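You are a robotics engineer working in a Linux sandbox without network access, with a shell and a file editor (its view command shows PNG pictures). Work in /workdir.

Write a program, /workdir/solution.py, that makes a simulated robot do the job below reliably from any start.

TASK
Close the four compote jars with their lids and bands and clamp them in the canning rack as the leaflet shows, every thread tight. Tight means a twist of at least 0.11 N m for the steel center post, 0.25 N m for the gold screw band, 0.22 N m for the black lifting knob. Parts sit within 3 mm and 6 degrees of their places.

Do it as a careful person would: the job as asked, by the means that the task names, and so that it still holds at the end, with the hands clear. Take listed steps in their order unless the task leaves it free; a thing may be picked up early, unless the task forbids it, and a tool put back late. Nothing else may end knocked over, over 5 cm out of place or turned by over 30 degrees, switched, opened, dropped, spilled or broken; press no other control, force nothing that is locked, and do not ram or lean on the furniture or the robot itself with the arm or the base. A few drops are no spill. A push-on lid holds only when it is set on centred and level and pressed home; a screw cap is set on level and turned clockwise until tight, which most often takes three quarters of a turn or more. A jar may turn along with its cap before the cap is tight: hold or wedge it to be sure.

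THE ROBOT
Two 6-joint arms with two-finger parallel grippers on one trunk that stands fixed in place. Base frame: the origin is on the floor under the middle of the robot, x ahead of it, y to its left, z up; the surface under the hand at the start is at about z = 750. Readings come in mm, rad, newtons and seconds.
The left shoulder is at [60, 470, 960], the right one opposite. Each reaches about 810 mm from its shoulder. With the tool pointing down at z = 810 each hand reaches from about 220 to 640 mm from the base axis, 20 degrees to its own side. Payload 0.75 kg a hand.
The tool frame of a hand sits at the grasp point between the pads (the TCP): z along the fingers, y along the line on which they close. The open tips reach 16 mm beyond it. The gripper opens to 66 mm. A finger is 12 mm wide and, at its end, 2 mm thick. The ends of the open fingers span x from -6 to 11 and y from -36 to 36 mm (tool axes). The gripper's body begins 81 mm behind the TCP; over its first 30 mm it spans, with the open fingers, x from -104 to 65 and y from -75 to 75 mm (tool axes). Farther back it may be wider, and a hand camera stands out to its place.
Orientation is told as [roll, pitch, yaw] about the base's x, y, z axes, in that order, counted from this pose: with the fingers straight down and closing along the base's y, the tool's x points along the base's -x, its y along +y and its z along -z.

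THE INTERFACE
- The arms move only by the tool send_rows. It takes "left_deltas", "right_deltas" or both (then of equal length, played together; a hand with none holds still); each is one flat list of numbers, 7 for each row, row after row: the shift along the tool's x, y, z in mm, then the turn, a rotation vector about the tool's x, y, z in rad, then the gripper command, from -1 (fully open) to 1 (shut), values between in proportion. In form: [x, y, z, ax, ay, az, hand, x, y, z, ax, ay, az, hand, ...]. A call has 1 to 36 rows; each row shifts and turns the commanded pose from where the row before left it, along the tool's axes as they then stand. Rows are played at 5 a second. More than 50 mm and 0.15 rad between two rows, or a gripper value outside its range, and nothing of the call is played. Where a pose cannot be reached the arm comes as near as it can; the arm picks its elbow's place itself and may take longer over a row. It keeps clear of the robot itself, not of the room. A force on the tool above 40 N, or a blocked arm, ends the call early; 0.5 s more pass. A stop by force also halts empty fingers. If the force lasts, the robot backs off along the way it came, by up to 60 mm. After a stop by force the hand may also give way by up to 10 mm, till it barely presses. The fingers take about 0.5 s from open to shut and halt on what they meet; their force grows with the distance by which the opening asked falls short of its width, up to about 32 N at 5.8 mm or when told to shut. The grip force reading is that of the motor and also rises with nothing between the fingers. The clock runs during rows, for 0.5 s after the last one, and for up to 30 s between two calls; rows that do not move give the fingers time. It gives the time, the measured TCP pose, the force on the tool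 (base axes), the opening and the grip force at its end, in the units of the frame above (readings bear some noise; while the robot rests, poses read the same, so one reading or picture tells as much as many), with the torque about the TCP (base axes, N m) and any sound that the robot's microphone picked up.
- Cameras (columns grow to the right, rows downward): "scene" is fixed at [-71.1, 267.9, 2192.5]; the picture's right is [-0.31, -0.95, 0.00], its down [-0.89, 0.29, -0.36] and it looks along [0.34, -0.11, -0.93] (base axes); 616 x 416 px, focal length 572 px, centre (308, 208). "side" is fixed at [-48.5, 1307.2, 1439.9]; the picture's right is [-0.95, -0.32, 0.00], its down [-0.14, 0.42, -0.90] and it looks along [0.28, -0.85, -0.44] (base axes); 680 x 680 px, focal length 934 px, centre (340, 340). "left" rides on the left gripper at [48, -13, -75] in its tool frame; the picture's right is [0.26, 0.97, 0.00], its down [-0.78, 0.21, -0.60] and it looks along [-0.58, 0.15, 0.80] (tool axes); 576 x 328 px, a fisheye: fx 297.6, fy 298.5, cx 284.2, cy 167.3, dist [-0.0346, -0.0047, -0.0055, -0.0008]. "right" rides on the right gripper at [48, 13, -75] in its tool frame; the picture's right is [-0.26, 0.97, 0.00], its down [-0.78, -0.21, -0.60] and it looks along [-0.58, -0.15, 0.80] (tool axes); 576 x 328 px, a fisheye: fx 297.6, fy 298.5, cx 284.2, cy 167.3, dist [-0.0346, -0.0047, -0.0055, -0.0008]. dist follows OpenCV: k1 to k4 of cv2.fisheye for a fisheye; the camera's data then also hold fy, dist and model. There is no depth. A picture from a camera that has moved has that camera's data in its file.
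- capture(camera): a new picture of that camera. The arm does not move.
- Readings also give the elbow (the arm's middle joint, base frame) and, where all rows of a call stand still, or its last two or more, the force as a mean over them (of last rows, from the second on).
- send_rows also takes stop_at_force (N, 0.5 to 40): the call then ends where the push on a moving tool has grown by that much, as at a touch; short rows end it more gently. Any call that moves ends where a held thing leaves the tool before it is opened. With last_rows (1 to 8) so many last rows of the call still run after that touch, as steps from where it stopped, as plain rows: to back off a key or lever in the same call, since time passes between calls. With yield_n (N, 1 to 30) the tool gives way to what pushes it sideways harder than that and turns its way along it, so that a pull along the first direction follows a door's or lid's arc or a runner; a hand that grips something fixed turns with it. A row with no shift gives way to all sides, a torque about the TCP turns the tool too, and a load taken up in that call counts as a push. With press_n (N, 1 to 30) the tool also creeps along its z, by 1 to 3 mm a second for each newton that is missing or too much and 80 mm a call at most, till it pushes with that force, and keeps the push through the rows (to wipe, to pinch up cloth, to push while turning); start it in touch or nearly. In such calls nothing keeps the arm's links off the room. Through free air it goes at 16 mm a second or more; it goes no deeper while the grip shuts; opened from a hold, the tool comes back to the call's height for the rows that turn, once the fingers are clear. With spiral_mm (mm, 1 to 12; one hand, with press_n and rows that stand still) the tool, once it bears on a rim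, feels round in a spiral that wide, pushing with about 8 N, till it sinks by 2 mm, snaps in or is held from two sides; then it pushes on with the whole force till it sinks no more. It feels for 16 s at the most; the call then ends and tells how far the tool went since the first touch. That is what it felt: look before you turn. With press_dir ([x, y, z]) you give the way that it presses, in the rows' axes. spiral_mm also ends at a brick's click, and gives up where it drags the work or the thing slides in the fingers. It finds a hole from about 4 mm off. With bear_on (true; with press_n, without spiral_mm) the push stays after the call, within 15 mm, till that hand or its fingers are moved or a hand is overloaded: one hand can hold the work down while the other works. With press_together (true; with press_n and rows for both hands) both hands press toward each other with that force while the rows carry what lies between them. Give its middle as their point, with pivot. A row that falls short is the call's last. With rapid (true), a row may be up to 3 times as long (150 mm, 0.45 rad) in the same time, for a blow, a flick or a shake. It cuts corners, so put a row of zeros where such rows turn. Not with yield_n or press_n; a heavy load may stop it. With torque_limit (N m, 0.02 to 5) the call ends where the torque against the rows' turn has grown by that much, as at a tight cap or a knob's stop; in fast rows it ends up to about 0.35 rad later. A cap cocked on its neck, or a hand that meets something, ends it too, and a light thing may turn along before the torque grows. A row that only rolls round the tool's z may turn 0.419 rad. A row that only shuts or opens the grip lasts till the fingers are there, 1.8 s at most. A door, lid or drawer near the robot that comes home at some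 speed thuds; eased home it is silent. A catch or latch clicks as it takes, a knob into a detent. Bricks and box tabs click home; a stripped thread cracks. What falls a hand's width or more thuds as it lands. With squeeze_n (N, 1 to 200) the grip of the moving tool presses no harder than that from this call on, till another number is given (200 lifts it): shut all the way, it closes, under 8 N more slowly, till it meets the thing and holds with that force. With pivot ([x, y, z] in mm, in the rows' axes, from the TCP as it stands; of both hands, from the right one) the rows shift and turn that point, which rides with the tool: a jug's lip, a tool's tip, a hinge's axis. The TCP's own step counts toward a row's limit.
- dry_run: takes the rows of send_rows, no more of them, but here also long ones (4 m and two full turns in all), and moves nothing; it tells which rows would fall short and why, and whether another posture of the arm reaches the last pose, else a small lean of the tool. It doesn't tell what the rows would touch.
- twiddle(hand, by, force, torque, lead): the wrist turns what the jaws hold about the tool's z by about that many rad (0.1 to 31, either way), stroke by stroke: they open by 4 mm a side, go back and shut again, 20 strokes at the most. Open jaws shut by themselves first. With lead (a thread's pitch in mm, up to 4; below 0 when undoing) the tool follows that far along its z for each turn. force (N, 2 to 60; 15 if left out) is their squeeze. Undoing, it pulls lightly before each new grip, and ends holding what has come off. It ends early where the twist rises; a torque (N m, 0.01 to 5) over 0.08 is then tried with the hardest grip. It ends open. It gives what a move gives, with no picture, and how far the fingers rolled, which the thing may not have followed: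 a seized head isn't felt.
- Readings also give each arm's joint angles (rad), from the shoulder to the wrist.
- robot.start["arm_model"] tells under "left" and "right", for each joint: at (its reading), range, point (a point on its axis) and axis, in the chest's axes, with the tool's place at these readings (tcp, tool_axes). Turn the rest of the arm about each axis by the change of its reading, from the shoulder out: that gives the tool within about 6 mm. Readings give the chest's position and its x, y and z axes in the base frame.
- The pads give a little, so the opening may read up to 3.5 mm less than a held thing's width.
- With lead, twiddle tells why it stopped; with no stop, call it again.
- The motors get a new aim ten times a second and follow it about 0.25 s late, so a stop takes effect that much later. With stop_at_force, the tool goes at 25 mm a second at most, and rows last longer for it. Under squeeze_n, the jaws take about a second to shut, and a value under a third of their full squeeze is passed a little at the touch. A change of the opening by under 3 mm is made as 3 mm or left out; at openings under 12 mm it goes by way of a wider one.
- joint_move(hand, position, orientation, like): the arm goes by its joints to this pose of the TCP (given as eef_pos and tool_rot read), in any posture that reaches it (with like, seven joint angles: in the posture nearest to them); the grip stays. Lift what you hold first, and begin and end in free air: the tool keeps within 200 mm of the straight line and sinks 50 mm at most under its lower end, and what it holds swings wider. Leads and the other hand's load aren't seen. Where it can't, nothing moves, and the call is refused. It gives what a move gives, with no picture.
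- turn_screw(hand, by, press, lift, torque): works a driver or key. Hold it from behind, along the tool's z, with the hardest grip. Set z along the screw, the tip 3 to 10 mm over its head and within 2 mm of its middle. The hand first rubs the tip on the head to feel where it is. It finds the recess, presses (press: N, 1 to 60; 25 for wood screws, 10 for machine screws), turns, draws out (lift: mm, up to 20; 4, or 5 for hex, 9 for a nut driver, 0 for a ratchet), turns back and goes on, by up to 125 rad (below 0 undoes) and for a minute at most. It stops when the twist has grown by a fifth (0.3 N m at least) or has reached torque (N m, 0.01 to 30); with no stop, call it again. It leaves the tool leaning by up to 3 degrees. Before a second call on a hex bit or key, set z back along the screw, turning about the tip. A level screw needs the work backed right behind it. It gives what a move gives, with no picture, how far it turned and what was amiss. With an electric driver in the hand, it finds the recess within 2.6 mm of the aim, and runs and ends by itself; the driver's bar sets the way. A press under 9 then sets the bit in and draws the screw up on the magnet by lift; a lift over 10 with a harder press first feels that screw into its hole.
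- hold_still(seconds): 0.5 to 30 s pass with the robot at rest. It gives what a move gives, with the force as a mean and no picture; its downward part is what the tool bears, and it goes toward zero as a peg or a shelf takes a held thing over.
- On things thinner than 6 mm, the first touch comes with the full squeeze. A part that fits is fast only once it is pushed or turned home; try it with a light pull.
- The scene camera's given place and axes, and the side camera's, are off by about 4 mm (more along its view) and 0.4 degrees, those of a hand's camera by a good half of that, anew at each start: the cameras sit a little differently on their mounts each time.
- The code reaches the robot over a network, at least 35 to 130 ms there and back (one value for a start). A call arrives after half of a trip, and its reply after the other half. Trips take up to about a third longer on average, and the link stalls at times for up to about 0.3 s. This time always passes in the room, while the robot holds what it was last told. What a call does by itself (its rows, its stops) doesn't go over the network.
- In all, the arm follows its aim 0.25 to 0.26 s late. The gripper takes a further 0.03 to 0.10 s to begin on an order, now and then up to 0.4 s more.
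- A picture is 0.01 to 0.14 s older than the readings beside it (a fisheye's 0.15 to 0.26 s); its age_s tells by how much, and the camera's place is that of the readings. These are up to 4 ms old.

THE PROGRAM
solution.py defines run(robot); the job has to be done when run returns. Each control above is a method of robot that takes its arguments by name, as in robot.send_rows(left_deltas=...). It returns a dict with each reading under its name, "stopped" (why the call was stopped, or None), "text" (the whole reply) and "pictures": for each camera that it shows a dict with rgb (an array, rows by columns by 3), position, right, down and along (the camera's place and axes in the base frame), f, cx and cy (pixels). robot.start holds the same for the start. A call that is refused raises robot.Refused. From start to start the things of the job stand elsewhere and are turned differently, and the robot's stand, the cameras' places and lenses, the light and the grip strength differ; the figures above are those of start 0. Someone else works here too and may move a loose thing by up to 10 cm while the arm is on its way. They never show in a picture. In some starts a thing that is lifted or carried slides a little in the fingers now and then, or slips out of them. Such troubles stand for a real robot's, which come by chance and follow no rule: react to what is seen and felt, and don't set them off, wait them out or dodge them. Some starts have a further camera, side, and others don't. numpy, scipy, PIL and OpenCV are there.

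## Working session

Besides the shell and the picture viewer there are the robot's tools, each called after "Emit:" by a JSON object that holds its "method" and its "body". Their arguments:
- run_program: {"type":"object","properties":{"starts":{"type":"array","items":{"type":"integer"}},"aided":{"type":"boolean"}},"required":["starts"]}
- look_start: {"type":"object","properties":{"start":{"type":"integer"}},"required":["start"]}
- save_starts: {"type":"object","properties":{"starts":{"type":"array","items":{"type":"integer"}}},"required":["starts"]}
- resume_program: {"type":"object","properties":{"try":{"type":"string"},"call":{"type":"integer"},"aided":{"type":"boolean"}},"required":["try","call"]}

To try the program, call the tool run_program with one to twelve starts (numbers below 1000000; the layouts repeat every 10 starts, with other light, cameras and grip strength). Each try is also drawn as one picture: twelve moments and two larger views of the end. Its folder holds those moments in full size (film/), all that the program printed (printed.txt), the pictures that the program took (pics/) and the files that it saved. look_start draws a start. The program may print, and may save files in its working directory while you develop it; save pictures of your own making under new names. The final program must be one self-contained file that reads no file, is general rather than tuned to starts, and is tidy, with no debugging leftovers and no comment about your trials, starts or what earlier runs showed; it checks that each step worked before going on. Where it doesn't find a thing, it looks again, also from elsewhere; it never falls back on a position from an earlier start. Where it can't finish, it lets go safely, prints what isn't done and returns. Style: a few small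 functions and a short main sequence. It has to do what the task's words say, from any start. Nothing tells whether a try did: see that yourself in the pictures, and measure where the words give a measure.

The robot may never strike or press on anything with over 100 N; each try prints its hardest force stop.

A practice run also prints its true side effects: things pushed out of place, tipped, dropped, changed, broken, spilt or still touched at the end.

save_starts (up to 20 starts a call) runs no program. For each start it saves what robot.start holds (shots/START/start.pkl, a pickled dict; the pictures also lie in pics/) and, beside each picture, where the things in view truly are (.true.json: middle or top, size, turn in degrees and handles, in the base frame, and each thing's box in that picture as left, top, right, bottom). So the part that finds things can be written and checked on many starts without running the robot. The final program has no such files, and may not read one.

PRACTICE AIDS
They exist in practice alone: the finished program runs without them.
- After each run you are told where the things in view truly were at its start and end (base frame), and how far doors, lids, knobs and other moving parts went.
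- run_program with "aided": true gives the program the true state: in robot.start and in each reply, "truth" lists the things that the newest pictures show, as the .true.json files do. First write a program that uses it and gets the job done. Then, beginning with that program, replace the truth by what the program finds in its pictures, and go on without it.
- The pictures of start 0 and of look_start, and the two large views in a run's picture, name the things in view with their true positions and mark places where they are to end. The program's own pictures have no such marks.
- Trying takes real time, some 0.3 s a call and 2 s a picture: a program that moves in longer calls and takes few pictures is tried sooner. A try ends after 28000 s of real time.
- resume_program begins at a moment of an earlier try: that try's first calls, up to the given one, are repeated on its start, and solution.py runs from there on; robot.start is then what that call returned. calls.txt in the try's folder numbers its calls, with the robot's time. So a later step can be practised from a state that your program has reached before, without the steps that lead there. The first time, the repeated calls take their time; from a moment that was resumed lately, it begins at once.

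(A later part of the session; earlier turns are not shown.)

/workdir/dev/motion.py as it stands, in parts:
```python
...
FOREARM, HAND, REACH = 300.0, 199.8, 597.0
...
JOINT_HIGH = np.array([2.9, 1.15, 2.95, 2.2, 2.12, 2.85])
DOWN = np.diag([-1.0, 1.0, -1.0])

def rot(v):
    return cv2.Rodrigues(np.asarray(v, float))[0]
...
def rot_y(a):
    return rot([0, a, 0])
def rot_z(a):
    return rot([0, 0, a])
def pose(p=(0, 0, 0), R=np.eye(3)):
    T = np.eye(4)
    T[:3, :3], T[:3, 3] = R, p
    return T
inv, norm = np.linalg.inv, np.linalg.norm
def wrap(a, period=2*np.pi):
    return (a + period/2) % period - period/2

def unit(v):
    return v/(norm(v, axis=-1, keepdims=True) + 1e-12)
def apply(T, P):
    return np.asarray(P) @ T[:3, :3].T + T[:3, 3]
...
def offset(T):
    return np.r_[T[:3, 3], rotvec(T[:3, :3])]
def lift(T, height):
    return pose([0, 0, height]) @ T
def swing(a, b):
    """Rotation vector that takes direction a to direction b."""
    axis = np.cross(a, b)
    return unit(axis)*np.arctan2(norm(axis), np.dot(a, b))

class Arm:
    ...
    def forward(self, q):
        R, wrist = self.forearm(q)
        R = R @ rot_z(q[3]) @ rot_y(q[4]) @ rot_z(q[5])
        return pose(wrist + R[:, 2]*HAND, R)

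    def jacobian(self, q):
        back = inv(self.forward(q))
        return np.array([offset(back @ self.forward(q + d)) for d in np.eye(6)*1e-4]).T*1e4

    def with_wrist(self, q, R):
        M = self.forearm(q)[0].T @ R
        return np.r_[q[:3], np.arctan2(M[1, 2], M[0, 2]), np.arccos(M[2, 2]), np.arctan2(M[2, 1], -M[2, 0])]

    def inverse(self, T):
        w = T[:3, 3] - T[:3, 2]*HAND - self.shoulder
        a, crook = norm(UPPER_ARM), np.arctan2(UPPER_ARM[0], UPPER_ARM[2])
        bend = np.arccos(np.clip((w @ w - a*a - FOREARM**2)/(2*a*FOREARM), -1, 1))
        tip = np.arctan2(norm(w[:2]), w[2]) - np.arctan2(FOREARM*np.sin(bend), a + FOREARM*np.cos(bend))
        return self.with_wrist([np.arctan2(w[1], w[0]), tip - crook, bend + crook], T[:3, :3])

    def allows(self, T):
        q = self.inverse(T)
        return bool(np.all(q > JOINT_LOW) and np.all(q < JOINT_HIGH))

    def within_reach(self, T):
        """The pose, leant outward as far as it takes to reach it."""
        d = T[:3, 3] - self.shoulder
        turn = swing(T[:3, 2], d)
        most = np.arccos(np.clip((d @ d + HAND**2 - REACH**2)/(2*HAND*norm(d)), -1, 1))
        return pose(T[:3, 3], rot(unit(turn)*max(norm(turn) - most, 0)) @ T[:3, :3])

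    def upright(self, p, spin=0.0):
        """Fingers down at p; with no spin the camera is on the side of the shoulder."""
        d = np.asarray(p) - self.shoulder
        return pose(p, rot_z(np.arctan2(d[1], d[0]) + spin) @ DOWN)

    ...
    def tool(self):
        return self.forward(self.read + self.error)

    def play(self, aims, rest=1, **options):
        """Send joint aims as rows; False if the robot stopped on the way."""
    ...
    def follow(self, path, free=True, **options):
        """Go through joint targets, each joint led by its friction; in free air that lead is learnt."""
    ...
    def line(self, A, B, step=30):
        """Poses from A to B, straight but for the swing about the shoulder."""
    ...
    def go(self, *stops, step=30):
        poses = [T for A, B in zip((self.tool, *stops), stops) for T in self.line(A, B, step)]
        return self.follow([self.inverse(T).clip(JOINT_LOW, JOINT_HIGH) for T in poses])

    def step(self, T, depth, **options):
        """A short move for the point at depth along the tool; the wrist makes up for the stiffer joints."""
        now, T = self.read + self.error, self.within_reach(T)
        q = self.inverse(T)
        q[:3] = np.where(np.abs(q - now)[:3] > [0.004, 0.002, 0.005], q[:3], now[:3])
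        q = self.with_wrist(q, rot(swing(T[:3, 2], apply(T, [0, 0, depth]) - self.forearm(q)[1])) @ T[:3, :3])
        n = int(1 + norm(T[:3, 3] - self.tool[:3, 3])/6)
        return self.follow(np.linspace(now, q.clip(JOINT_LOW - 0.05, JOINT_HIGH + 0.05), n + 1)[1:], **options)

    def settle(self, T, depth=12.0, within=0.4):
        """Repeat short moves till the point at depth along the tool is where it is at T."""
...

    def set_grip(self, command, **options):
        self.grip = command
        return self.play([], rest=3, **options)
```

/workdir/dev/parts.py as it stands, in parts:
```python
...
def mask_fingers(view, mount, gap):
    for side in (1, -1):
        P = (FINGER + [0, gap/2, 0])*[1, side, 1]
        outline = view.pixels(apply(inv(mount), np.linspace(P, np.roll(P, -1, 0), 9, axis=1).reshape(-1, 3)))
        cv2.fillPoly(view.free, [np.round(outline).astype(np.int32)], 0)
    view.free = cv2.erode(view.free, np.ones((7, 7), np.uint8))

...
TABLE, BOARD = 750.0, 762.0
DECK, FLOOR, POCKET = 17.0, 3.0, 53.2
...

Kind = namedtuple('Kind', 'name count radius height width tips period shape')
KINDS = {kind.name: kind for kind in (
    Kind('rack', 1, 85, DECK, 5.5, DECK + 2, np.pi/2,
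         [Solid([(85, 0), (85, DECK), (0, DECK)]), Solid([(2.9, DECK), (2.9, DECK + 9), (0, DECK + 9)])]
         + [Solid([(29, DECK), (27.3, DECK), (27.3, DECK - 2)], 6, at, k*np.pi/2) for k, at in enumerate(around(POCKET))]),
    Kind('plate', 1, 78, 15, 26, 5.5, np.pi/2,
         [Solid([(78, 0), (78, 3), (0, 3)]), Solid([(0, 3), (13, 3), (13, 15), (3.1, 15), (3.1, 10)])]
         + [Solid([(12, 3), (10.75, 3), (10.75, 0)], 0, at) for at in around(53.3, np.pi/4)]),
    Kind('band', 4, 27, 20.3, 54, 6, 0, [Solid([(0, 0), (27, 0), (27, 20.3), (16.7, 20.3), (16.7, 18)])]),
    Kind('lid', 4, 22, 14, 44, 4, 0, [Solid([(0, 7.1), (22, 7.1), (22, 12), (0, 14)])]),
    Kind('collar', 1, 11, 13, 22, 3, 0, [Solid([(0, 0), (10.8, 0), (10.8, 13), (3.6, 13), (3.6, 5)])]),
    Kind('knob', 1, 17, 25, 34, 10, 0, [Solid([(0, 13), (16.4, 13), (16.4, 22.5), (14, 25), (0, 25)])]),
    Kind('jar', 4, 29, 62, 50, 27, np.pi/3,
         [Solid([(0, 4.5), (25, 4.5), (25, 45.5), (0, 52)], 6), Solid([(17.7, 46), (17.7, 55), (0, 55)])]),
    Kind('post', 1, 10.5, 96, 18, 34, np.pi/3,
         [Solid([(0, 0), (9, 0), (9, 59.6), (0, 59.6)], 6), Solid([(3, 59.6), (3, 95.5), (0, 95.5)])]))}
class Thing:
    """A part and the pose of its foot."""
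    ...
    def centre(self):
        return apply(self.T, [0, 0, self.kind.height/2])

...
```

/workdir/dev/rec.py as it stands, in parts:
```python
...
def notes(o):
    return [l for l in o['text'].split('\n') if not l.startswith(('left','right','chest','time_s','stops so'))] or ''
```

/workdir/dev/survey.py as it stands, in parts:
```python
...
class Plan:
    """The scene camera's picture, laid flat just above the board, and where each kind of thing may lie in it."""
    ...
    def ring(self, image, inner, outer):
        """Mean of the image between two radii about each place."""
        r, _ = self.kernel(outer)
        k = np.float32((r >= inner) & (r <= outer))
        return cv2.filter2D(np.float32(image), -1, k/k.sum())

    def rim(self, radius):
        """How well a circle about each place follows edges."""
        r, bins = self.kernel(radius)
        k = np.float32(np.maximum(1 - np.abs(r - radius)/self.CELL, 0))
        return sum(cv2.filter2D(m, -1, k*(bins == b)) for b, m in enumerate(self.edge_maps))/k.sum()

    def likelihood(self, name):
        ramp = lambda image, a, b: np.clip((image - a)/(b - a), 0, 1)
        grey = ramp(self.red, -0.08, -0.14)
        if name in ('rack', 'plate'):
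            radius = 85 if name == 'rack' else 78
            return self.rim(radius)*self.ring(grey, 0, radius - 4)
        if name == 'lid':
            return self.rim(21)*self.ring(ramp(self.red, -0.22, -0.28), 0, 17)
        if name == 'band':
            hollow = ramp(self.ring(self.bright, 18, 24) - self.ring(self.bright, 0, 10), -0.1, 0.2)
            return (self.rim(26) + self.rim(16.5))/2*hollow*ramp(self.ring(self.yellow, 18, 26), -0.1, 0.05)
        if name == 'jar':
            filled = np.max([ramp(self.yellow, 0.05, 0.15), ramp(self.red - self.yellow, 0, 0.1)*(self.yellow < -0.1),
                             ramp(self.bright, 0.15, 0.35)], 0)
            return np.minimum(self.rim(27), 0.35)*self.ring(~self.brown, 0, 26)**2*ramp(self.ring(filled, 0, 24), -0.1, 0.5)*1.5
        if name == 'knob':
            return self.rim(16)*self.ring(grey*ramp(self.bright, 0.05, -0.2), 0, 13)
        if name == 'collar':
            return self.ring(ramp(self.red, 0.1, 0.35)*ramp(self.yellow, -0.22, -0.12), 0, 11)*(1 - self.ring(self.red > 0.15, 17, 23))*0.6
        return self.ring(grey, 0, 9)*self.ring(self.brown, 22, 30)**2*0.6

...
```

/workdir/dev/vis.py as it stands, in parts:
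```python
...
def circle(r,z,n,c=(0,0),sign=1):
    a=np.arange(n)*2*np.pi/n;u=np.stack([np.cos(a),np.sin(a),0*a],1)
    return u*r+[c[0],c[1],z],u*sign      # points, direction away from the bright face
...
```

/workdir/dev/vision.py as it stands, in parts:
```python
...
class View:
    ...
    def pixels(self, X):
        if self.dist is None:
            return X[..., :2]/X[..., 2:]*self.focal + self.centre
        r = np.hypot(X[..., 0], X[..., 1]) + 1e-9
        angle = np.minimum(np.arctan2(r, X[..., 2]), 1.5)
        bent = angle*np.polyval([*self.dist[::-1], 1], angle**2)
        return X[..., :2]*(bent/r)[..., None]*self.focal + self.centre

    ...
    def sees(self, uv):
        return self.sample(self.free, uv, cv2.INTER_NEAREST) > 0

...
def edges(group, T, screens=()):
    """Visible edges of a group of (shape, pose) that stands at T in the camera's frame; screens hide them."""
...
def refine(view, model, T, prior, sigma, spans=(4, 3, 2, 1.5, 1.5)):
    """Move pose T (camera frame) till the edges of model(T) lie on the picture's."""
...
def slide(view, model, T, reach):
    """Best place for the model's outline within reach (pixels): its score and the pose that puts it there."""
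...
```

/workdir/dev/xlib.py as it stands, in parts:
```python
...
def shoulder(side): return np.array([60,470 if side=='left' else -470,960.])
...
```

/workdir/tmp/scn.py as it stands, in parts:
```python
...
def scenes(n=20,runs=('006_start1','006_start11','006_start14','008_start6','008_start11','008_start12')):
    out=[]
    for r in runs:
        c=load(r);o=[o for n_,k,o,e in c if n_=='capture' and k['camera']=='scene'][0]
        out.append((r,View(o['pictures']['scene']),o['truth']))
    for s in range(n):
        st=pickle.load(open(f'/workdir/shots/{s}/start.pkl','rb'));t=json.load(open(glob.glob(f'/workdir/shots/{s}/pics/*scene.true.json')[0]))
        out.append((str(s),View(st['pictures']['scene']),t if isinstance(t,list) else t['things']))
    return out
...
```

```bash
cd /workdir; python3 - <<'E'
s=open('dev/survey.py').read()
s=s.replace("np.minimum(self.rim(27), 0.35)*self.ring(~self.brown, 0, 26)**2*ramp(self.ring(filled, 0, 24), -0.1, 0.5)*1.5","self.rim(27)*self.ring(~self.brown, 0, 26)**2*ramp(self.ring(filled, 0, 24), -0.1, 0.5)")
open('dev/survey.py','w').write(s)
s=open('dev/motion.py').read()
a=s.index("        q[:3] = np.where(np.abs(q - now)");b=s.index("        q = self.with_wrist(q, rot(swing")
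s=s[:a]+'''        if abs(q[2] - now[2])*150*np.sin(now[2]/2 - 0.1)*2 < 1.8:
            q[1:3] += np.array([0.495, -1])*(q[2] - now[2])
        q[:2] = np.where(np.abs(q - now)[:2] > [0.003, 0.0015], q[:2], now[:2])
'''.replace('*150*np.sin(now[2]/2 - 0.1)*2','*FOREARM*np.sin(now[2]/2 - 0.1)')+s[b:]
s=s.replace('''    def set_grip(self, command, **options):
        self.grip = command
        return self.play([], rest=3, **options)
''','''    def press(self, newtons):
        """Joint lead that pushes the tool along its z with about that force."""
        return self.jacobian(self.read)[2]*newtons/STIFFNESS

    def open(self, gap=66.0):
        self.grip = float(np.clip(1 - gap/33, -1, 1))
        self.play([], rest=2)

    def shut(self):
        self.grip = 1.0
        self.play([], rest=3)
''').replace("DOWN = np.diag","STIFFNESS = 120e3  # of a joint, N mm/rad\nDOWN = np.diag")
open('dev/motion.py','w').write(s)
s=open('dev/vision.py').read()
s+='''
def search(view, group, guesses, sigma, reach=0, screens=()):
    """Fit a group to the picture from guesses at its pose (base frame), trying places within reach (pixels) of each."""
    back, eye = inv(view.T), view.T[:3, 3]
    screens = [(shape, back @ S) for shape, S in screens]
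    model = lambda T: edges(group, T, screens)
    starts = []
    for W in guesses:
        score, T = slide(view, model, back @ W, reach) if reach else (0, back @ W)
        if reach:
            middle = edges(group, back @ W)[0].mean(0)
            was, now = apply(W, middle) - eye, apply(view.T @ T, middle) - eye
            T = back @ pose(now*was[2]/min(now[2], -1) - was) @ W
        starts.append((score, T))
    starts.sort(key=lambda start: -start[0])
    fits = [refine(view, model, T, T, sigma, (6, 5, 4, 3, 3, 2, 2, 1.5)) for _, T in starts[:4]]
    best = max(fits, key=lambda fit: fit.share*fit.count/(fit.count + 20))
    return best._replace(T=view.T @ best.T)
'''
open('dev/vision.py','w').write(s)
E
cat > dev/hand.py <<'E'
from survey import *
from scipy.optimize import least_squares
from dbg import log, show

class Trouble(Exception):
    """A step did not work out."""

def alone(kind):
    return [(kind.shape, np.eye(4))]

def level(T, z):
    """The pose, set level at height z."""
    return pose([*T[:2, 3], z], rot(swing(T[:3, 2], [0, 0, 1])) @ T[:3, :3])

def hand_points(gap):
    """Points on the fingers and on the underside of the gripper and its camera."""
    up = np.array([0, 6, 12, 20, 30, 45, 60])
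    finger = [np.c_[x, side*(gap/2 + y), 16.2 - up] for side in (1, -1) for x, y in (
        (-1.5 - 0.34*up, 0.1*up), (-1.5 - 0.25*up, 2 + 0.3*up), (3.4 + 0*up, 2 + 0.37*up), (8.4 + 0.22*up, 2 + 0.37*up))]
    x, y = np.mgrid[-104:70:14, -75:76:15].reshape(2, -1)
    body = np.c_[x, y, np.where(x > 35, -66, -81)][(np.abs(x) < 40) | (np.abs(y) < 35)]
    return np.concatenate(finger + [body])

def clearance(T, gap, things, floor):
    """How far the hand at T stays from the things and from the floor under it."""
    P = apply(T, hand_points(gap))
    apart = [np.maximum(norm(P[:, :2] - t.centre[:2], axis=1) - t.kind.radius - t.kind.height/3*np.sin(t.tilt), P[:, 2] - t.top).min()
             for t in things if norm(t.centre[:2] - T[:2, 3]) < 260]
    return min(apart + [3*(P[:, 2].min() - floor)])

class Hand(Arm):
    """An arm with its camera and what it holds."""

    def __init__(self, robot, side):
        super().__init__(robot, side)
        view = View(robot.start['pictures'][side])
        self.mount = inv(calibrate(view, inv(self.tool) @ view.T, self.gap).T)
        self.held, self.parked = None, False

    def look(self):
        view = View(self.robot.capture(camera=self.side)['pictures'][self.side])
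        view.T = self.tool @ self.mount
        mask_fingers(view, self.mount, self.gap)
        return view

    def travel(self, T, things):
        """Go to T, passing over the things on the way."""
        self.parked, now, T = False, self.tool, self.within_reach(T)
        wide, hang = 55, 22
        if self.held:
            wide, hang = max(wide, self.held.kind.radius + 25), max(hang, self.held.T[2, 3]) + 0.4*self.held.kind.radius
        way = np.array([S[:2, 3] for S in [now] + self.line(now, T, 15)])
        safe = hang + 10 + max([BOARD + 15] + [t.top for t in things if norm(way - t.centre[:2], axis=1).min() < t.kind.radius + wide])
        stops = [lift(S, safe - S[2, 3]) for S in (now, T) if S[2, 3] < safe - 3 and norm(T[:2, 3] - now[:2, 3]) > 12]
        moved = self.go(*stops, T)
        log('travel', self.side, T[:3, 3], 'safe', safe, 'err', self.tool[:3, 3] - T[:3, 3], self.reply['stopped'])
        self.check_hold()
        if not moved:
            raise Trouble('the arm was stopped on its way')

    def park(self, things):
        if not self.parked:
            self.travel(self.upright([300, 620*np.sign(self.shoulder[1]), 1020]), things)
            self.parked = True

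    def check_hold(self):
        if self.held and not -6 < self.gap - self.held.kind.width < 10:
            name, self.held = self.held.kind.name, None
            raise Trouble(f'the {name} is not in the fingers')

    def find(self, view, thing, reach):
        """Where the thing lies, upright or not, near where it is thought to be; None if it is not there."""
        kind = thing.kind
        turns = np.arange(0, kind.period, 0.26) if kind.period else [0]
        guesses = [pose([*thing.centre[:2], z], rot_z(a)) for z in (BOARD, TABLE) for a in turns]
        best = search(view, alone(kind), guesses, [6, 6, 1.5, 0.012, 0.012, 0.2], reach)
        log('  upright', kind.name, best.T[:3, 3], best.share, best.count)
        if best.share < kind.clear and kind.name not in ('rack', 'plate'):
            tilts, ways = ([1.57], 24) if kind.period else ([0.3, 0.6, 0.9, 1.3], 8)
            guesses = [pose([*thing.centre[:2], TABLE + (25 if kind.name == 'jar' else 16)],
                            rot_z(a) @ rot_y(tilt)) @ pose([0, 0, -kind.height/2])
                       for tilt in tilts for a in np.arange(ways)*2*np.pi/ways]
            other = search(view, alone(kind), guesses + [thing.T], [5, 5, 5, 0.25, 0.25, 0.1], reach)
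            log('  tilted', other.T[:3, 3], other.T[:3, 2], other.share, other.count)
            best = other if other.share > best.share + 0.08 else best
        show(view, alone(kind), best, kind.name)
        return Thing(kind, best.T) if best.share > 0.6*kind.clear and best.count > 20 else None

    def inspect(self, thing, things):
        """Look at a thing from above, and from other sides if it is not found."""
        for spin, height in ((0, 60), (1.0, 90), (-1.0, 90)):
            out = unit((thing.centre - self.shoulder)*[1, 1, 0])
            back = max(norm((thing.centre - self.shoulder)[:2]) - 580, 0)*0.3
            self.travel(self.upright([*(thing.centre - out*back)[:2], thing.top + height], spin), things + [thing])
            found = self.find(self.look(), thing, 60)
            if found:
                return found
        raise Trouble(f'the {thing.kind.name} is not where it was seen')

    def grasps(self, thing, things, leans):
        """Tool poses that can take the thing, best first."""
        kind, axis, tilted = thing.kind, thing.T[:3, 2], thing.tilt > 0.12
        if tilted:
            yaws = np.arctan2(axis[1], axis[0]) + np.array([0, np.pi])
        else:
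            step = np.pi/3 if kind.period == np.pi/3 else np.pi/12
            yaws = np.arctan2(thing.T[1, 1], thing.T[0, 1]) + np.arange(0, 2*np.pi - 0.01, step) + (np.pi/6 if kind.period else 0)*0
            yaws = np.arctan2(thing.T[1, 0], thing.T[0, 0]) + np.pi/2 + np.arange(0, 2*np.pi - 0.01, step)
        point = apply(thing.T, [0, 0, kind.tips + (6 if tilted else 4)])
        floor = TABLE if tilted else thing.T[2, 3]
        ranked = []
        for yaw in yaws:
            for lean in leans:
                pad = [3, 0, 10 if tilted else 12] if tilted or lean else [0.8, 0, 12]
                T = pose(point, rot_z(yaw) @ rot_y(lean) @ DOWN) @ pose(-np.array(pad))
                q = self.inverse(T)
                if self.allows(T) and q[2] > 0.56:
                    room = min(clearance(T @ pose([0, 0, -back]), kind.opening, things, floor) for back in (0, 25))
                    ranked.append((-min(room, 7) + 8*abs(lean) + 0.7*abs(q[5]) + 20*max(0.75 - q[2], 0) + 6*max(0.6 - q[4], 0), room, T))
        return [T for _, room, T in sorted(ranked, key=lambda r: r[0]) if room > 0]

    def grasp(self, thing, T, things):
        """Close the fingers on the thing, with the tool at T."""
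        kind, grip = thing.kind, inv(thing.T) @ T
        above = pose([0, 0, -max(thing.top - T[2, 3] + 30, 28)])
        self.grip = float(np.clip(1 - kind.opening/33, -1, 1))
        self.travel(T @ above, things + [thing])
        view = self.look()
        slack = 0.15 if thing.tilt > 0.12 else 0.012
        fit = search(view, alone(kind), [thing.T], [4, 4, 1.5, slack, slack, 0.1], 12)
        log('  again', fit.T[:3, 3] - thing.T[:3, 3], fit.share, fit.count)
        show(view, alone(kind), fit, 'pre')
        if fit.share < 0.55*kind.clear:
            raise Trouble(f'the {kind.name} has moved')
        W = fit.T if thing.tilt > 0.12 else level(fit.T, fit.T[2, 3])
        if not kind.period:
            W = pose(W[:3, 3], rot(swing(thing.T[:3, 2], W[:3, 2])) @ thing.T[:3, :3])
        T = W @ grip
        self.settle(T @ pose([0, 0, -max(thing.top - T[2, 3] + 22, 20)]), within=1.5)
        self.go(T @ pose([0, 0, -5]), step=12)
        ok = self.settle(T, within=0.6)
        self.shut()
        self.held = Thing(kind, inv(self.tool) @ W)
        log('  gripped', ok, self.gap, self.held.T[:3, 3], self.force)
        self.held.T[1, 3] -= apply(self.held.T, [0, 0, kind.tips])[1]
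        self.check_hold()

    def weigh_up(self, view):
        """Update where the held thing sits in the fingers."""
        fit = search(view, alone(self.held.kind), [self.tool @ self.held.T], [1.5, 1.5, 1.5, 0.05, 0.05, 0.05])
        log('  held', offset(inv(self.tool @ self.held.T) @ fit.T)*[1, 1, 1, 57, 57, 57], fit.share, fit.count, 'at', (inv(self.tool) @ fit.T)[:3, 3], 'gap', self.gap)
        show(view, alone(self.held.kind), fit, 'held')
        if fit.share > 0.5*self.held.kind.clear:
            self.held.T = inv(self.tool) @ fit.T

    def release(self, back=45):
        """Open the fingers and draw back along them."""
        kind, self.held = self.held.kind, None
        self.open(kind.opening - 4)
        self.go(self.tool @ pose([0, 0, -back]), step=15)

    def set_down(self, W, things):
        """Put the held thing on the board at pose W."""
        self.travel(lift(W @ inv(self.held.T), 22), things)
        self.weigh_up(self.look())
        T = W @ inv(self.held.T)
        self.settle(lift(T, 6), within=1.5)
        self.step(lift(T, -2.5), 12, free=False)
        log('  set down', self.tool[:3, 3] - T[:3, 3], self.force)
        self.check_hold()
        self.release(max(self.held.kind.height - self.held.kind.tips + 12, 30))
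E
cat > dev/dbg.py <<'E'
"""development-only logging"""
import numpy as np, cv2, os
robot=None; count=[0]
def fmt(x):
    if isinstance(x,(float,np.floating)): return f'{x:.2f}'
    if isinstance(x,np.ndarray): return '['+' '.join(f'{v:.1f}' if abs(v)>=9.95 else f'{v:.2f}' for v in x.ravel())+']'
    return str(x)
def log(*a):
    if robot is not None: robot.log(*map(fmt,a))
def show(view,group,fit,tag,screens=()):
    if robot is None: return
    from vision import edges,inv,apply
    T=inv(view.T)@fit.T;P,D=edges(group,T,[(s,inv(view.T)@S) for s,S in screens]);uv=view.pixels(apply(T,P))
    im=cv2.resize((255*(view.rgb/255.)**.8).astype(np.uint8),None,fx=2,fy=2,interpolation=cv2.INTER_CUBIC)
    for q in uv[view.sees(uv)]: cv2.circle(im,tuple(np.round(q*2+.5).astype(int).tolist()),1,(0,255,0),-1)
    im=im[::-1,::-1,::-1].copy();cv2.putText(im,f'{robot.n} {tag} {fit.share:.2f}',(300,24),0,.9,(255,255,0),2)
    os.makedirs('fits',exist_ok=True);cv2.imwrite(f'fits/{robot.n:04d}_{tag}.jpg',im,[cv2.IMWRITE_JPEG_QUALITY,85])
E
python3 - <<'E'
s=open('dev/parts.py').read()
s=s.replace("'name count radius height width tips period shape'","'name count radius height width opening tips period clear shape'")
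for a,b in (("DECK, 5.5, DECK + 2, np.pi/2,","DECK, 5.5, 24, DECK + 2, np.pi/2, 0.7,"),("15, 26, 5.5, np.pi/2,","15, 26, 44, 5.5, np.pi/2, 0.75,"),("54, 6, 0,","54, 66, 6, 0, 0.82,"),("44, 4, 0,","44, 60, 4, 0, 0.72,"),("22, 3, 0,","22, 40, 3, 0, 0.72,"),("34, 10, 0,","34, 52, 10, 0, 0.45,"),("50, 27, np.pi/3,","50, 66, 27, np.pi/3, 0.6,"),("18, 34, np.pi/3,","18, 38, 34, np.pi/3, 0.55,")):
    assert a in s; s=s.replace(a,b)
open('dev/parts.py','w').write(s)
s=open('dev/hand.py').read()
s=s.replace("            yaws = np.arctan2(thing.T[1, 1], thing.T[0, 1]) + np.arange(0, 2*np.pi - 0.01, step) + (np.pi/6 if kind.period else 0)*0\n","")
open('dev/hand.py','w').write(s)
E
cat > dev/job.py <<'E'
from hand import *

RACK = KINDS['rack']
LEANS = np.radians(np.arange(-52.5, 53, 7.5))

class Job:
    def __init__(self, robot):
        self.robot = robot
        self.hands = [Hand(robot, side) for side in ('left', 'right')]
        self.rack, self.fitted, self.loose, self.shift = None, [], [], np.zeros(2)

    def assembly(self):
        return [self.rack] + [Thing(t.kind, self.rack.T @ t.T) for t in self.fitted] if self.rack else []

    def around(self, but=None):
        return self.assembly() + [t for t in self.loose if t is not but]

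    def survey(self):
        """Move the arms aside and list the loose things that the scene camera shows."""
        for hand in self.hands:
            hand.park(self.around())
        plan = Plan(View(self.robot.capture(camera='scene')['pictures']['scene']), self.shift)
        self.board, self.loose = plan.board + self.shift, []
        self.rack = self.rack or plan.find('rack', 1, [])[0]
        for name, kind in KINDS.items():
            if kind is not RACK:
                self.loose += plan.find(name, kind.count - sum(t.kind is kind for t in self.fitted), self.around())
        log('survey', *[f'{t.kind.name}({t.centre[0]:.0f},{t.centre[1]:.0f}){t.score:.2f}' for t in self.loose])

    def calibrate(self, hand):
        """Learn the errors of the joint readings from several looks at the rack; gives the rack's pose."""
        seen, rack = [], self.rack
        out = (rack.centre - hand.shoulder)*[1, 1, 0]
        for back, z, spin in ((20, 900, 1.2), (70, 900, 0), (20, 930, -1.2), (-10, 900, -2.4)):
            hand.travel(hand.upright(hand.shoulder*[1, 1, 0] + unit(out)*(min(norm(out), 660) - back) + [0, 0, z], spin), self.around())
            view = hand.look()
            guesses = [rack.T @ pose(R=rot_z(a)) for a in (np.arange(-0.72, 0.8, 0.09) if not seen else [0])]
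            fit = search(view, alone(RACK), guesses, [8, 8, 8, 0.06, 0.06, 0.1], 45)
            show(view, alone(RACK), fit, 'cal')
            if fit.share > 0.5:
                seen.append((hand.read, inv(hand.tool) @ fit.T, fit.spread))
                rack = Thing(RACK, fit.T)
        if len(seen) < 2:
            raise Trouble('the rack was not found')

        def misses(x):
            W = pose([*x[6:8], BOARD], rot_z(x[8]))
            return np.concatenate([offset(inv(W) @ hand.forward(q + x[:6]) @ S)/np.hypot(spread, [0.5]*3 + [0.003]*3)
                                   for q, S, spread in seen] + [x[:6]/[0.015, 0.025, 0.025, 0.05, 0.05, 0.05], (x[6:8] - self.rack.centre[:2])/8])
        x = least_squares(misses, np.r_[np.zeros(6), rack.T[:2, 3], np.arctan2(rack.T[1, 0], rack.T[0, 0])],
                          loss='soft_l1', x_scale=[0.01]*6 + [3, 3, 0.01]).x
        hand.error = x[:6]
        log('calibrated', hand.side, np.degrees(x[:6]), x[6:], 'rms', np.sqrt(np.mean(misses(x)**2)), 'mount', hand.mount[:3, 3])
        hand.park(self.around())
        return Thing(RACK, pose([*x[6:8], BOARD], rot_z(wrap(x[8], np.pi/2))))

    def spots(self, kind, things, keep_off=()):
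        """Free places on the board for a thing of that kind, with the room about each."""
        low, high = self.board.min(0), self.board.max(0)
        edge = min(kind.radius, 40) + 14
        xy = np.mgrid[low[0] + edge:high[0] - edge:12, low[1] + edge:high[1] - edge:12].reshape(2, -1).T
        circles = [(t.centre[:2], t.kind.radius) for t in things] + [(self.pin, 5)] + list(keep_off)
        return xy, np.min([norm(xy - c, axis=1) - r for c, r in circles], 0) - kind.radius

    def move_aside(self, hand, thing, keep_off=(), anywhere=False):
        """Stand the thing upright where the builder can take it from straight above; a lying jar may first need turning."""
        kind, things = thing.kind, self.around(thing)
        xy, room = self.spots(kind, things, keep_off)
        far, own = norm(xy - self.builder.shoulder[:2], axis=1), norm(xy - hand.shoulder[:2], axis=1)
        cost = -np.minimum(room, 30) + 0.3*np.maximum(own - 560, 0) + 0.02*norm(xy - thing.centre[:2], axis=1)
        fits = (room > 8) & (own > 250) & (own < 700)
        handy = fits & (far < 568) & (far > 250)
        stood = level(thing.T, 0)[:3, :3]
        ways = [(stood, handy), (stood, fits & (own < 520))]
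        if thing.tilt > 1.2:
            ways.append((thing.T[:3, :3], fits & (own < 480) & (own > 360) & (room > 25)))
        grasps = hand.grasps(thing, things, LEANS)
        for R, allowed in ways:
            places = xy[allowed][np.argsort(cost[allowed])]
            places = np.r_[places[:1], places[1::max(len(places)//14, 1)]]
            for place in places:
                for T in grasps[:40]:
                    W = self.put_pose(hand, thing, T, R, place, things)
                    if W is not None:
                        log('move aside', kind.name, hand.side, thing.centre, 'to', place, 'tilt', np.degrees(thing.tilt))
                        hand.grasp(thing, T, things)
                        self.loose = [t for t in self.loose if t is not thing]
                        hand.set_down(W, things)
                        self.loose.append(Thing(kind, W))
                        return self.loose[-1]
        raise Trouble(f'no way to move the {kind.name}')

    def put_pose(self, hand, thing, T, R, place, things):
        """A pose for the thing at a place, turned so that the hand, holding it as at T, can put it there; or None."""
        grip, best = inv(thing.T) @ T, (np.inf, None)
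        lying = R[2, 2] < 0.5
        out = np.arctan2(*(place - hand.shoulder[:2])[::-1])
        yaws = out + np.array([-np.pi/2, np.pi/2]) - np.arctan2(R[1, 2], R[0, 2]) if lying else np.arange(16)*np.pi/8
        for yaw in yaws:
            W = pose([*place, BOARD + (25 if lying else thing.kind.height/2)], rot_z(yaw) @ R) @ pose([0, 0, -thing.kind.height/2])
            q = hand.inverse(W @ grip)
            cost = abs(q[5] - hand.inverse(T)[5])*0.3 + abs(q[3]) + 8*max(0.75 - q[2], 0) + 4*max(0.6 - q[4], 0)
            if cost < best[0] and q[2] > 0.56 and hand.allows(W @ grip) and clearance(W @ grip, thing.kind.opening, things, BOARD - 1) > 2:
                best = cost, W
        return best[1]

    def nearest(self, thing):
        reach = lambda hand: norm((thing.centre - hand.shoulder)[:2]) - 90*(hand is self.builder)*(norm((thing.centre - hand.shoulder)[:2]) < 600)*9
        hand = min(self.hands, key=reach)
        for other in self.hands:
            if other is not hand:
                other.park(self.around())
        return hand

    def examine(self, thing):
        """The hand that is to deal with a loose thing, and the thing as that hand sees it."""
        hand = self.nearest(thing)
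        hand.grip = -1.0
        found = hand.inspect(thing, self.around(thing))
        self.loose = [found if t is thing else t for t in self.loose]
        return hand, found

    def fetch(self, name):
        """Have the builder take a thing of that kind from straight above."""
        self.survey()
        thing = min((t for t in self.loose if t.kind.name == name), key=lambda t: norm(t.centre - self.builder.shoulder) - 500*min(t.score, 0.3))
        for _ in range(4):
            hand, thing = self.examine(thing)
            grasps = hand.grasps(thing, self.around(thing), [0]) if hand is self.builder and thing.tilt < 0.12 else []
            if grasps:
                hand.grasp(thing, grasps[0], self.around(thing))
                self.loose.remove(thing)
                return thing
            thing = self.move_aside(hand, thing)
        raise Trouble(f'the {name} could not be brought within reach')

    def track(self, view):
        """Update the rack's pose from a picture of the builder's."""
        hand = self.builder
        group = alone(RACK) + [(t.kind.shape, t.T) for t in self.fitted]
        screens = [(hand.held.kind.shape, hand.tool @ hand.held.T)] if hand.held else []
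        fit = search(view, group, [level(self.rack.T, BOARD)], [2, 2, 1.5, 0.005, 0.005, 0.03], 0, screens)
        log('  rack', offset(inv(self.rack.T) @ fit.T)*[1, 1, 1, 57, 57, 57], fit.share, fit.count, 'z', fit.T[2, 3], 'spread', fit.spread[:3])
        show(view, group, fit, 'rack', screens)
        if fit.share > 0.4 and fit.count > 30:
            self.rack.T = fit.T
        return fit

    def prepare(self):
        self.survey()
        self.hands.sort(key=lambda hand: -norm(self.rack.centre - hand.shoulder))
        self.builder, rough = self.hands[1], self.rack
        self.rack = [self.calibrate(hand) for hand in self.hands][1]
        self.shift = self.rack.centre[:2] - rough.centre[:2]
        self.survey()
        self.pin = next(t for t in self.loose if t.kind.name == 'post').centre[:2]

    def seat_pose(self, seat):
        """The turn of the held thing, among those that fit its seat, which leaves the hand most room."""
        hand, kind = self.builder, self.builder.held.kind
        step = kind.period if kind.name in ('jar', 'plate') else np.pi/12
        best = []
        for a in np.arange(0, 2*np.pi - 0.01, step):
            S = seat @ pose(R=rot_z(a))
            T = hand.within_reach(self.rack.T @ S @ inv(hand.held.T))
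            q = hand.inverse(T)
            if hand.allows(T):
                room = clearance(T, kind.opening - 4, [t for t in self.around() if norm(t.centre[:2] - T[:2, 3]) > 15], BOARD)
                best.append((-min(room, 8) + (q[5] + 2.5)**2*(kind.name in ('post', 'knob')) + 0.3*abs(q[5]), room, S))
        _, room, S = min(best, key=lambda b: b[0])
        log('  seat room', room)
        return S

    def line_up(self, seat, entry):
        """Bring the held thing over its seat (rack frame), its foot at height entry above it."""
        hand = self.builder
        goal = lambda height: self.rack.T @ lift(seat, height) @ inv(hand.held.T)
        hand.travel(goal(entry + 35), self.around())
        for height in (entry, entry):
            view = hand.look()
            hand.weigh_up(view)
            self.track(view)
            ok = hand.settle(goal(height), hand.held.T[2, 3])
            log('  lined up', ok, self.standing(seat))
            hand.check_hold()
        return goal

    def standing(self, seat):
        """Where the held thing's foot is, counted from its seat."""
        return offset(inv(self.rack.T @ seat) @ self.builder.tool @ self.builder.held.T)*[1, 1, 1, 57.3, 57.3, 57.3]
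E
cat > solution.py <<'E'
import sys; sys.path.insert(0,'/workdir/dev')
from job import *; from rec import *; import dbg, traceback
def run(robot):
    robot=dbg.robot=Rec(robot)
    try: main(robot)
    except Exception: log(traceback.format_exc()); print(traceback.format_exc()[-400:])
def main(robot):
    job=Job(robot);job.prepare();h=job.builder
    job.fetch('post')
    seat=job.seat_pose(pose([0,0,DECK]))
    goal=job.line_up(seat,13)
    d=h.held.T[2,3]
    for z in (9,6,3):
        h.step(goal(z),d,free=False);log('down',z,job.standing(seat),h.force,notes(h.reply))
    base=h.aim.copy()
    h.play([h.aim+h.press(3)]);log('press',job.standing(seat),h.force,np.degrees(h.aim-h.read))
    h.look()
    total=0
    for stroke in range(4):
        while h.aim[5]<2.6:
            h.play([h.aim+[0,0,0,0,0,.25]],rest=0);total+=.25
            log('roll',total,job.standing(seat),'lag',np.degrees(h.aim-h.read),'M',h.moment,'F',h.force,notes(h.reply))
            if h.aim[5]-h.read[5]>.05 and abs(h.moment[2])>.25: break
        else:
            h.look()
            h.play([h.aim-h.press(3)]);h.open(32);n=int((h.aim[5]+2.8)/(np.pi/3))
            h.follow([h.read+h.error-[0,0,0,0,0,n*np.pi/3]]);view=h.look();h.shut();h.play([h.aim+h.press(3)]);log('regrip',h.gap,job.standing(seat))
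            continue
        break
    h.play([h.aim-h.press(3)]);h.release(80);job.track(h.look());h.park([])
E
python3 - <<'E'
import sys; sys.path.insert(0,'dev')
import job
E
```

```text
(no output)
```

Emit:
{"method": "run_program", "body": {"starts": [1,8], "aided": true}}

```text
start 1: the program ran to its end; ended at 198 s after 164 calls; force stops 0; side effects: none; picture: runs/009_start1/film.png
truly, at the start (base frame, mm): apple compote jar middle [282.0, 340.0, 793.0], turned 81.0 degrees; glass jar lid middle [260.0, 118.0, 765.0], turned -123.0 degrees; blueberry compote jar middle [297.0, 263.0, 793.0], turned 95.0 degrees; glass jar lid middle [296.0, -159.0, 769.0], turned -87.0 degrees; apple compote jar middle [291.0, 468.0, 793.0], turned 3.0 degrees; glass jar lid middle [542.0, -189.0, 769.0], turned -26.0 degrees; blueberry compote jar middle [540.0, 270.0, 793.0], turned -104.0 degrees; glass jar lid middle [502.0, -273.0, 769.0], turned 74.0 degrees; hold-down plate middle [521.0, 460.0, 769.0], turned -139.0 degrees; red collar middle [525.0, 12.0, 768.0], turned -18.0 degrees; steel center post middle [328.0, 70.0, 810.0], turned -90.0 degrees; gold screw band middle [421.0, -92.0, 772.0], turned -105.0 degrees; gold screw band middle [283.0, -304.0, 768.0], turned 0.0 degrees; gold screw band middle [418.0, -176.0, 772.0], turned -90.0 degrees; gold screw band middle [363.0, -271.0, 772.0], turned 25.0 degrees; black lifting knob middle [427.0, -6.0, 774.0], turned 0.0 degrees
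truly, at the end (base frame, mm): apple compote jar middle [282.0, 340.0, 793.0], turned 81.0 degrees; glass jar lid middle [259.0, 118.0, 765.0], turned -123.0 degrees; blueberry compote jar middle [297.0, 263.0, 793.0], turned 94.0 degrees; glass jar lid middle [296.0, -159.0, 769.0], turned -87.0 degrees; apple compote jar middle [291.0, 468.0, 793.0], turned 3.0 degrees; glass jar lid middle [542.0, -189.0, 769.0], turned -26.0 degrees; blueberry compote jar middle [540.0, 270.0, 793.0], turned -104.0 degrees; glass jar lid middle [502.0, -273.0, 769.0], turned 74.0 degrees; hold-down plate middle [521.0, 460.0, 769.0], turned -139.0 degrees; red collar middle [525.0, 12.0, 768.0], turned -18.0 degrees; steel center post middle [470.0, 132.0, 830.0], turned 27.0 degrees; gold screw band middle [421.0, -92.0, 772.0], turned -105.0 degrees; gold screw band middle [283.0, -304.0, 768.0], turned 0.0 degrees; gold screw band middle [418.0, -176.0, 772.0], turned -90.0 degrees; gold screw band middle [363.0, -271.0, 772.0], turned 25.0 degrees; black lifting knob middle [427.0, -6.0, 774.0], turned 0.0 degrees

start 8: the program ran to its end; ended at 192 s after 158 calls; force stops 0; side effects: canning post is still touched; picture: runs/009_start8/film.png
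truly, at the start (base frame, mm): apple compote jar middle [653.0, 405.0, 793.0], turned -156.0 degrees; glass jar lid middle [312.0, -198.0, 766.0], turned -98.0 degrees; blueberry compote jar middle [526.0, 528.0, 793.0], turned -6.0 degrees; glass jar lid middle [595.0, -86.0, 769.0], turned -179.0 degrees; apple compote jar middle [347.0, 202.0, 793.0], turned 36.0 degrees; glass jar lid middle [626.0, 35.0, 769.0], turned -156.0 degrees; blueberry compote jar middle [367.0, 391.0, 793.0], turned -142.0 degrees; glass jar lid middle [325.0, -107.0, 769.0], turned -164.0 degrees; hold-down plate middle [381.0, 598.0, 769.0], turned 87.0 degrees; red collar middle [466.0, 332.0, 768.0], turned -144.0 degrees; steel center post middle [378.0, 120.0, 810.0], turned -90.0 degrees; gold screw band middle [470.0, 10.0, 772.0], turned 9.0 degrees; gold screw band middle [338.0, 50.0, 772.0], turned 96.0 degrees; gold screw band middle [414.0, -138.0, 772.0], turned 82.0 degrees; gold screw band middle [516.0, -200.0, 772.0], turned 104.0 degrees; black lifting knob middle [588.0, -178.0, 774.0], turned -61.0 degrees
truly, at the end (base frame, mm): apple compote jar middle [653.0, 405.0, 793.0], turned -156.0 degrees; glass jar lid middle [312.0, -198.0, 766.0], turned -98.0 degrees; blueberry compote jar middle [526.0, 528.0, 793.0], turned -6.0 degrees; glass jar lid middle [595.0, -86.0, 769.0], turned -179.0 degrees; apple compote jar middle [347.0, 202.0, 793.0], turned 36.0 degrees; glass jar lid middle [626.0, 35.0, 769.0], turned -156.0 degrees; blueberry compote jar middle [367.0, 391.0, 793.0], turned -142.0 degrees; glass jar lid middle [325.0, -107.0, 769.0], turned -164.0 degrees; hold-down plate middle [381.0, 598.0, 769.0], turned 87.0 degrees; red collar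 middle [466.0, 332.0, 768.0], turned -144.0 degrees; steel center post middle [512.0, 171.0, 830.0], turned 47.0 degrees; gold screw band middle [470.0, 10.0, 772.0], turned 9.0 degrees; gold screw band middle [338.0, 50.0, 772.0], turned 96.0 degrees; gold screw band middle [414.0, -138.0, 772.0], turned 82.0 degrees; gold screw band middle [516.0, -200.0, 772.0], turned 104.0 degrees; black lifting knob middle [588.0, -178.0, 774.0], turned -61.0 degrees
eback (most recent call last):
  File "solution.py", line 5, in run
    try: main(robot)
         ~~~~^^^^^^^
  File "solution.py", line 22, in main
    log('roll',total,job.standing(seat),'lag',np.degrees(h.aim-h.read),'M',h.moment,'F',h.force,notes(h.reply))
                                                         ~~~~~^~~~~~~
TypeError: unsupported operand type(s) for -: 'NoneType' and 'float'
```

```bash
cd /workdir; ls runs; wc -l dev/*.py
```

```text
002_start0
003_start7
004_start8
005_start8
006_start1
006_start11
006_start14
007_start18
008_start11
008_start12
008_start6
009_start1
009_start8
   17 dev/dbg.py
  170 dev/hand.py
  190 dev/job.py
   32 dev/kin.py
   19 dev/mont.py
  198 dev/motion.py
  132 dev/motion_old.py
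   25 dev/off.py
   64 dev/parts.py
   26 dev/rec.py
   76 dev/survey.py
   63 dev/vis.py
  209 dev/vision.py
   90 dev/xlib.py
 1311 total
```

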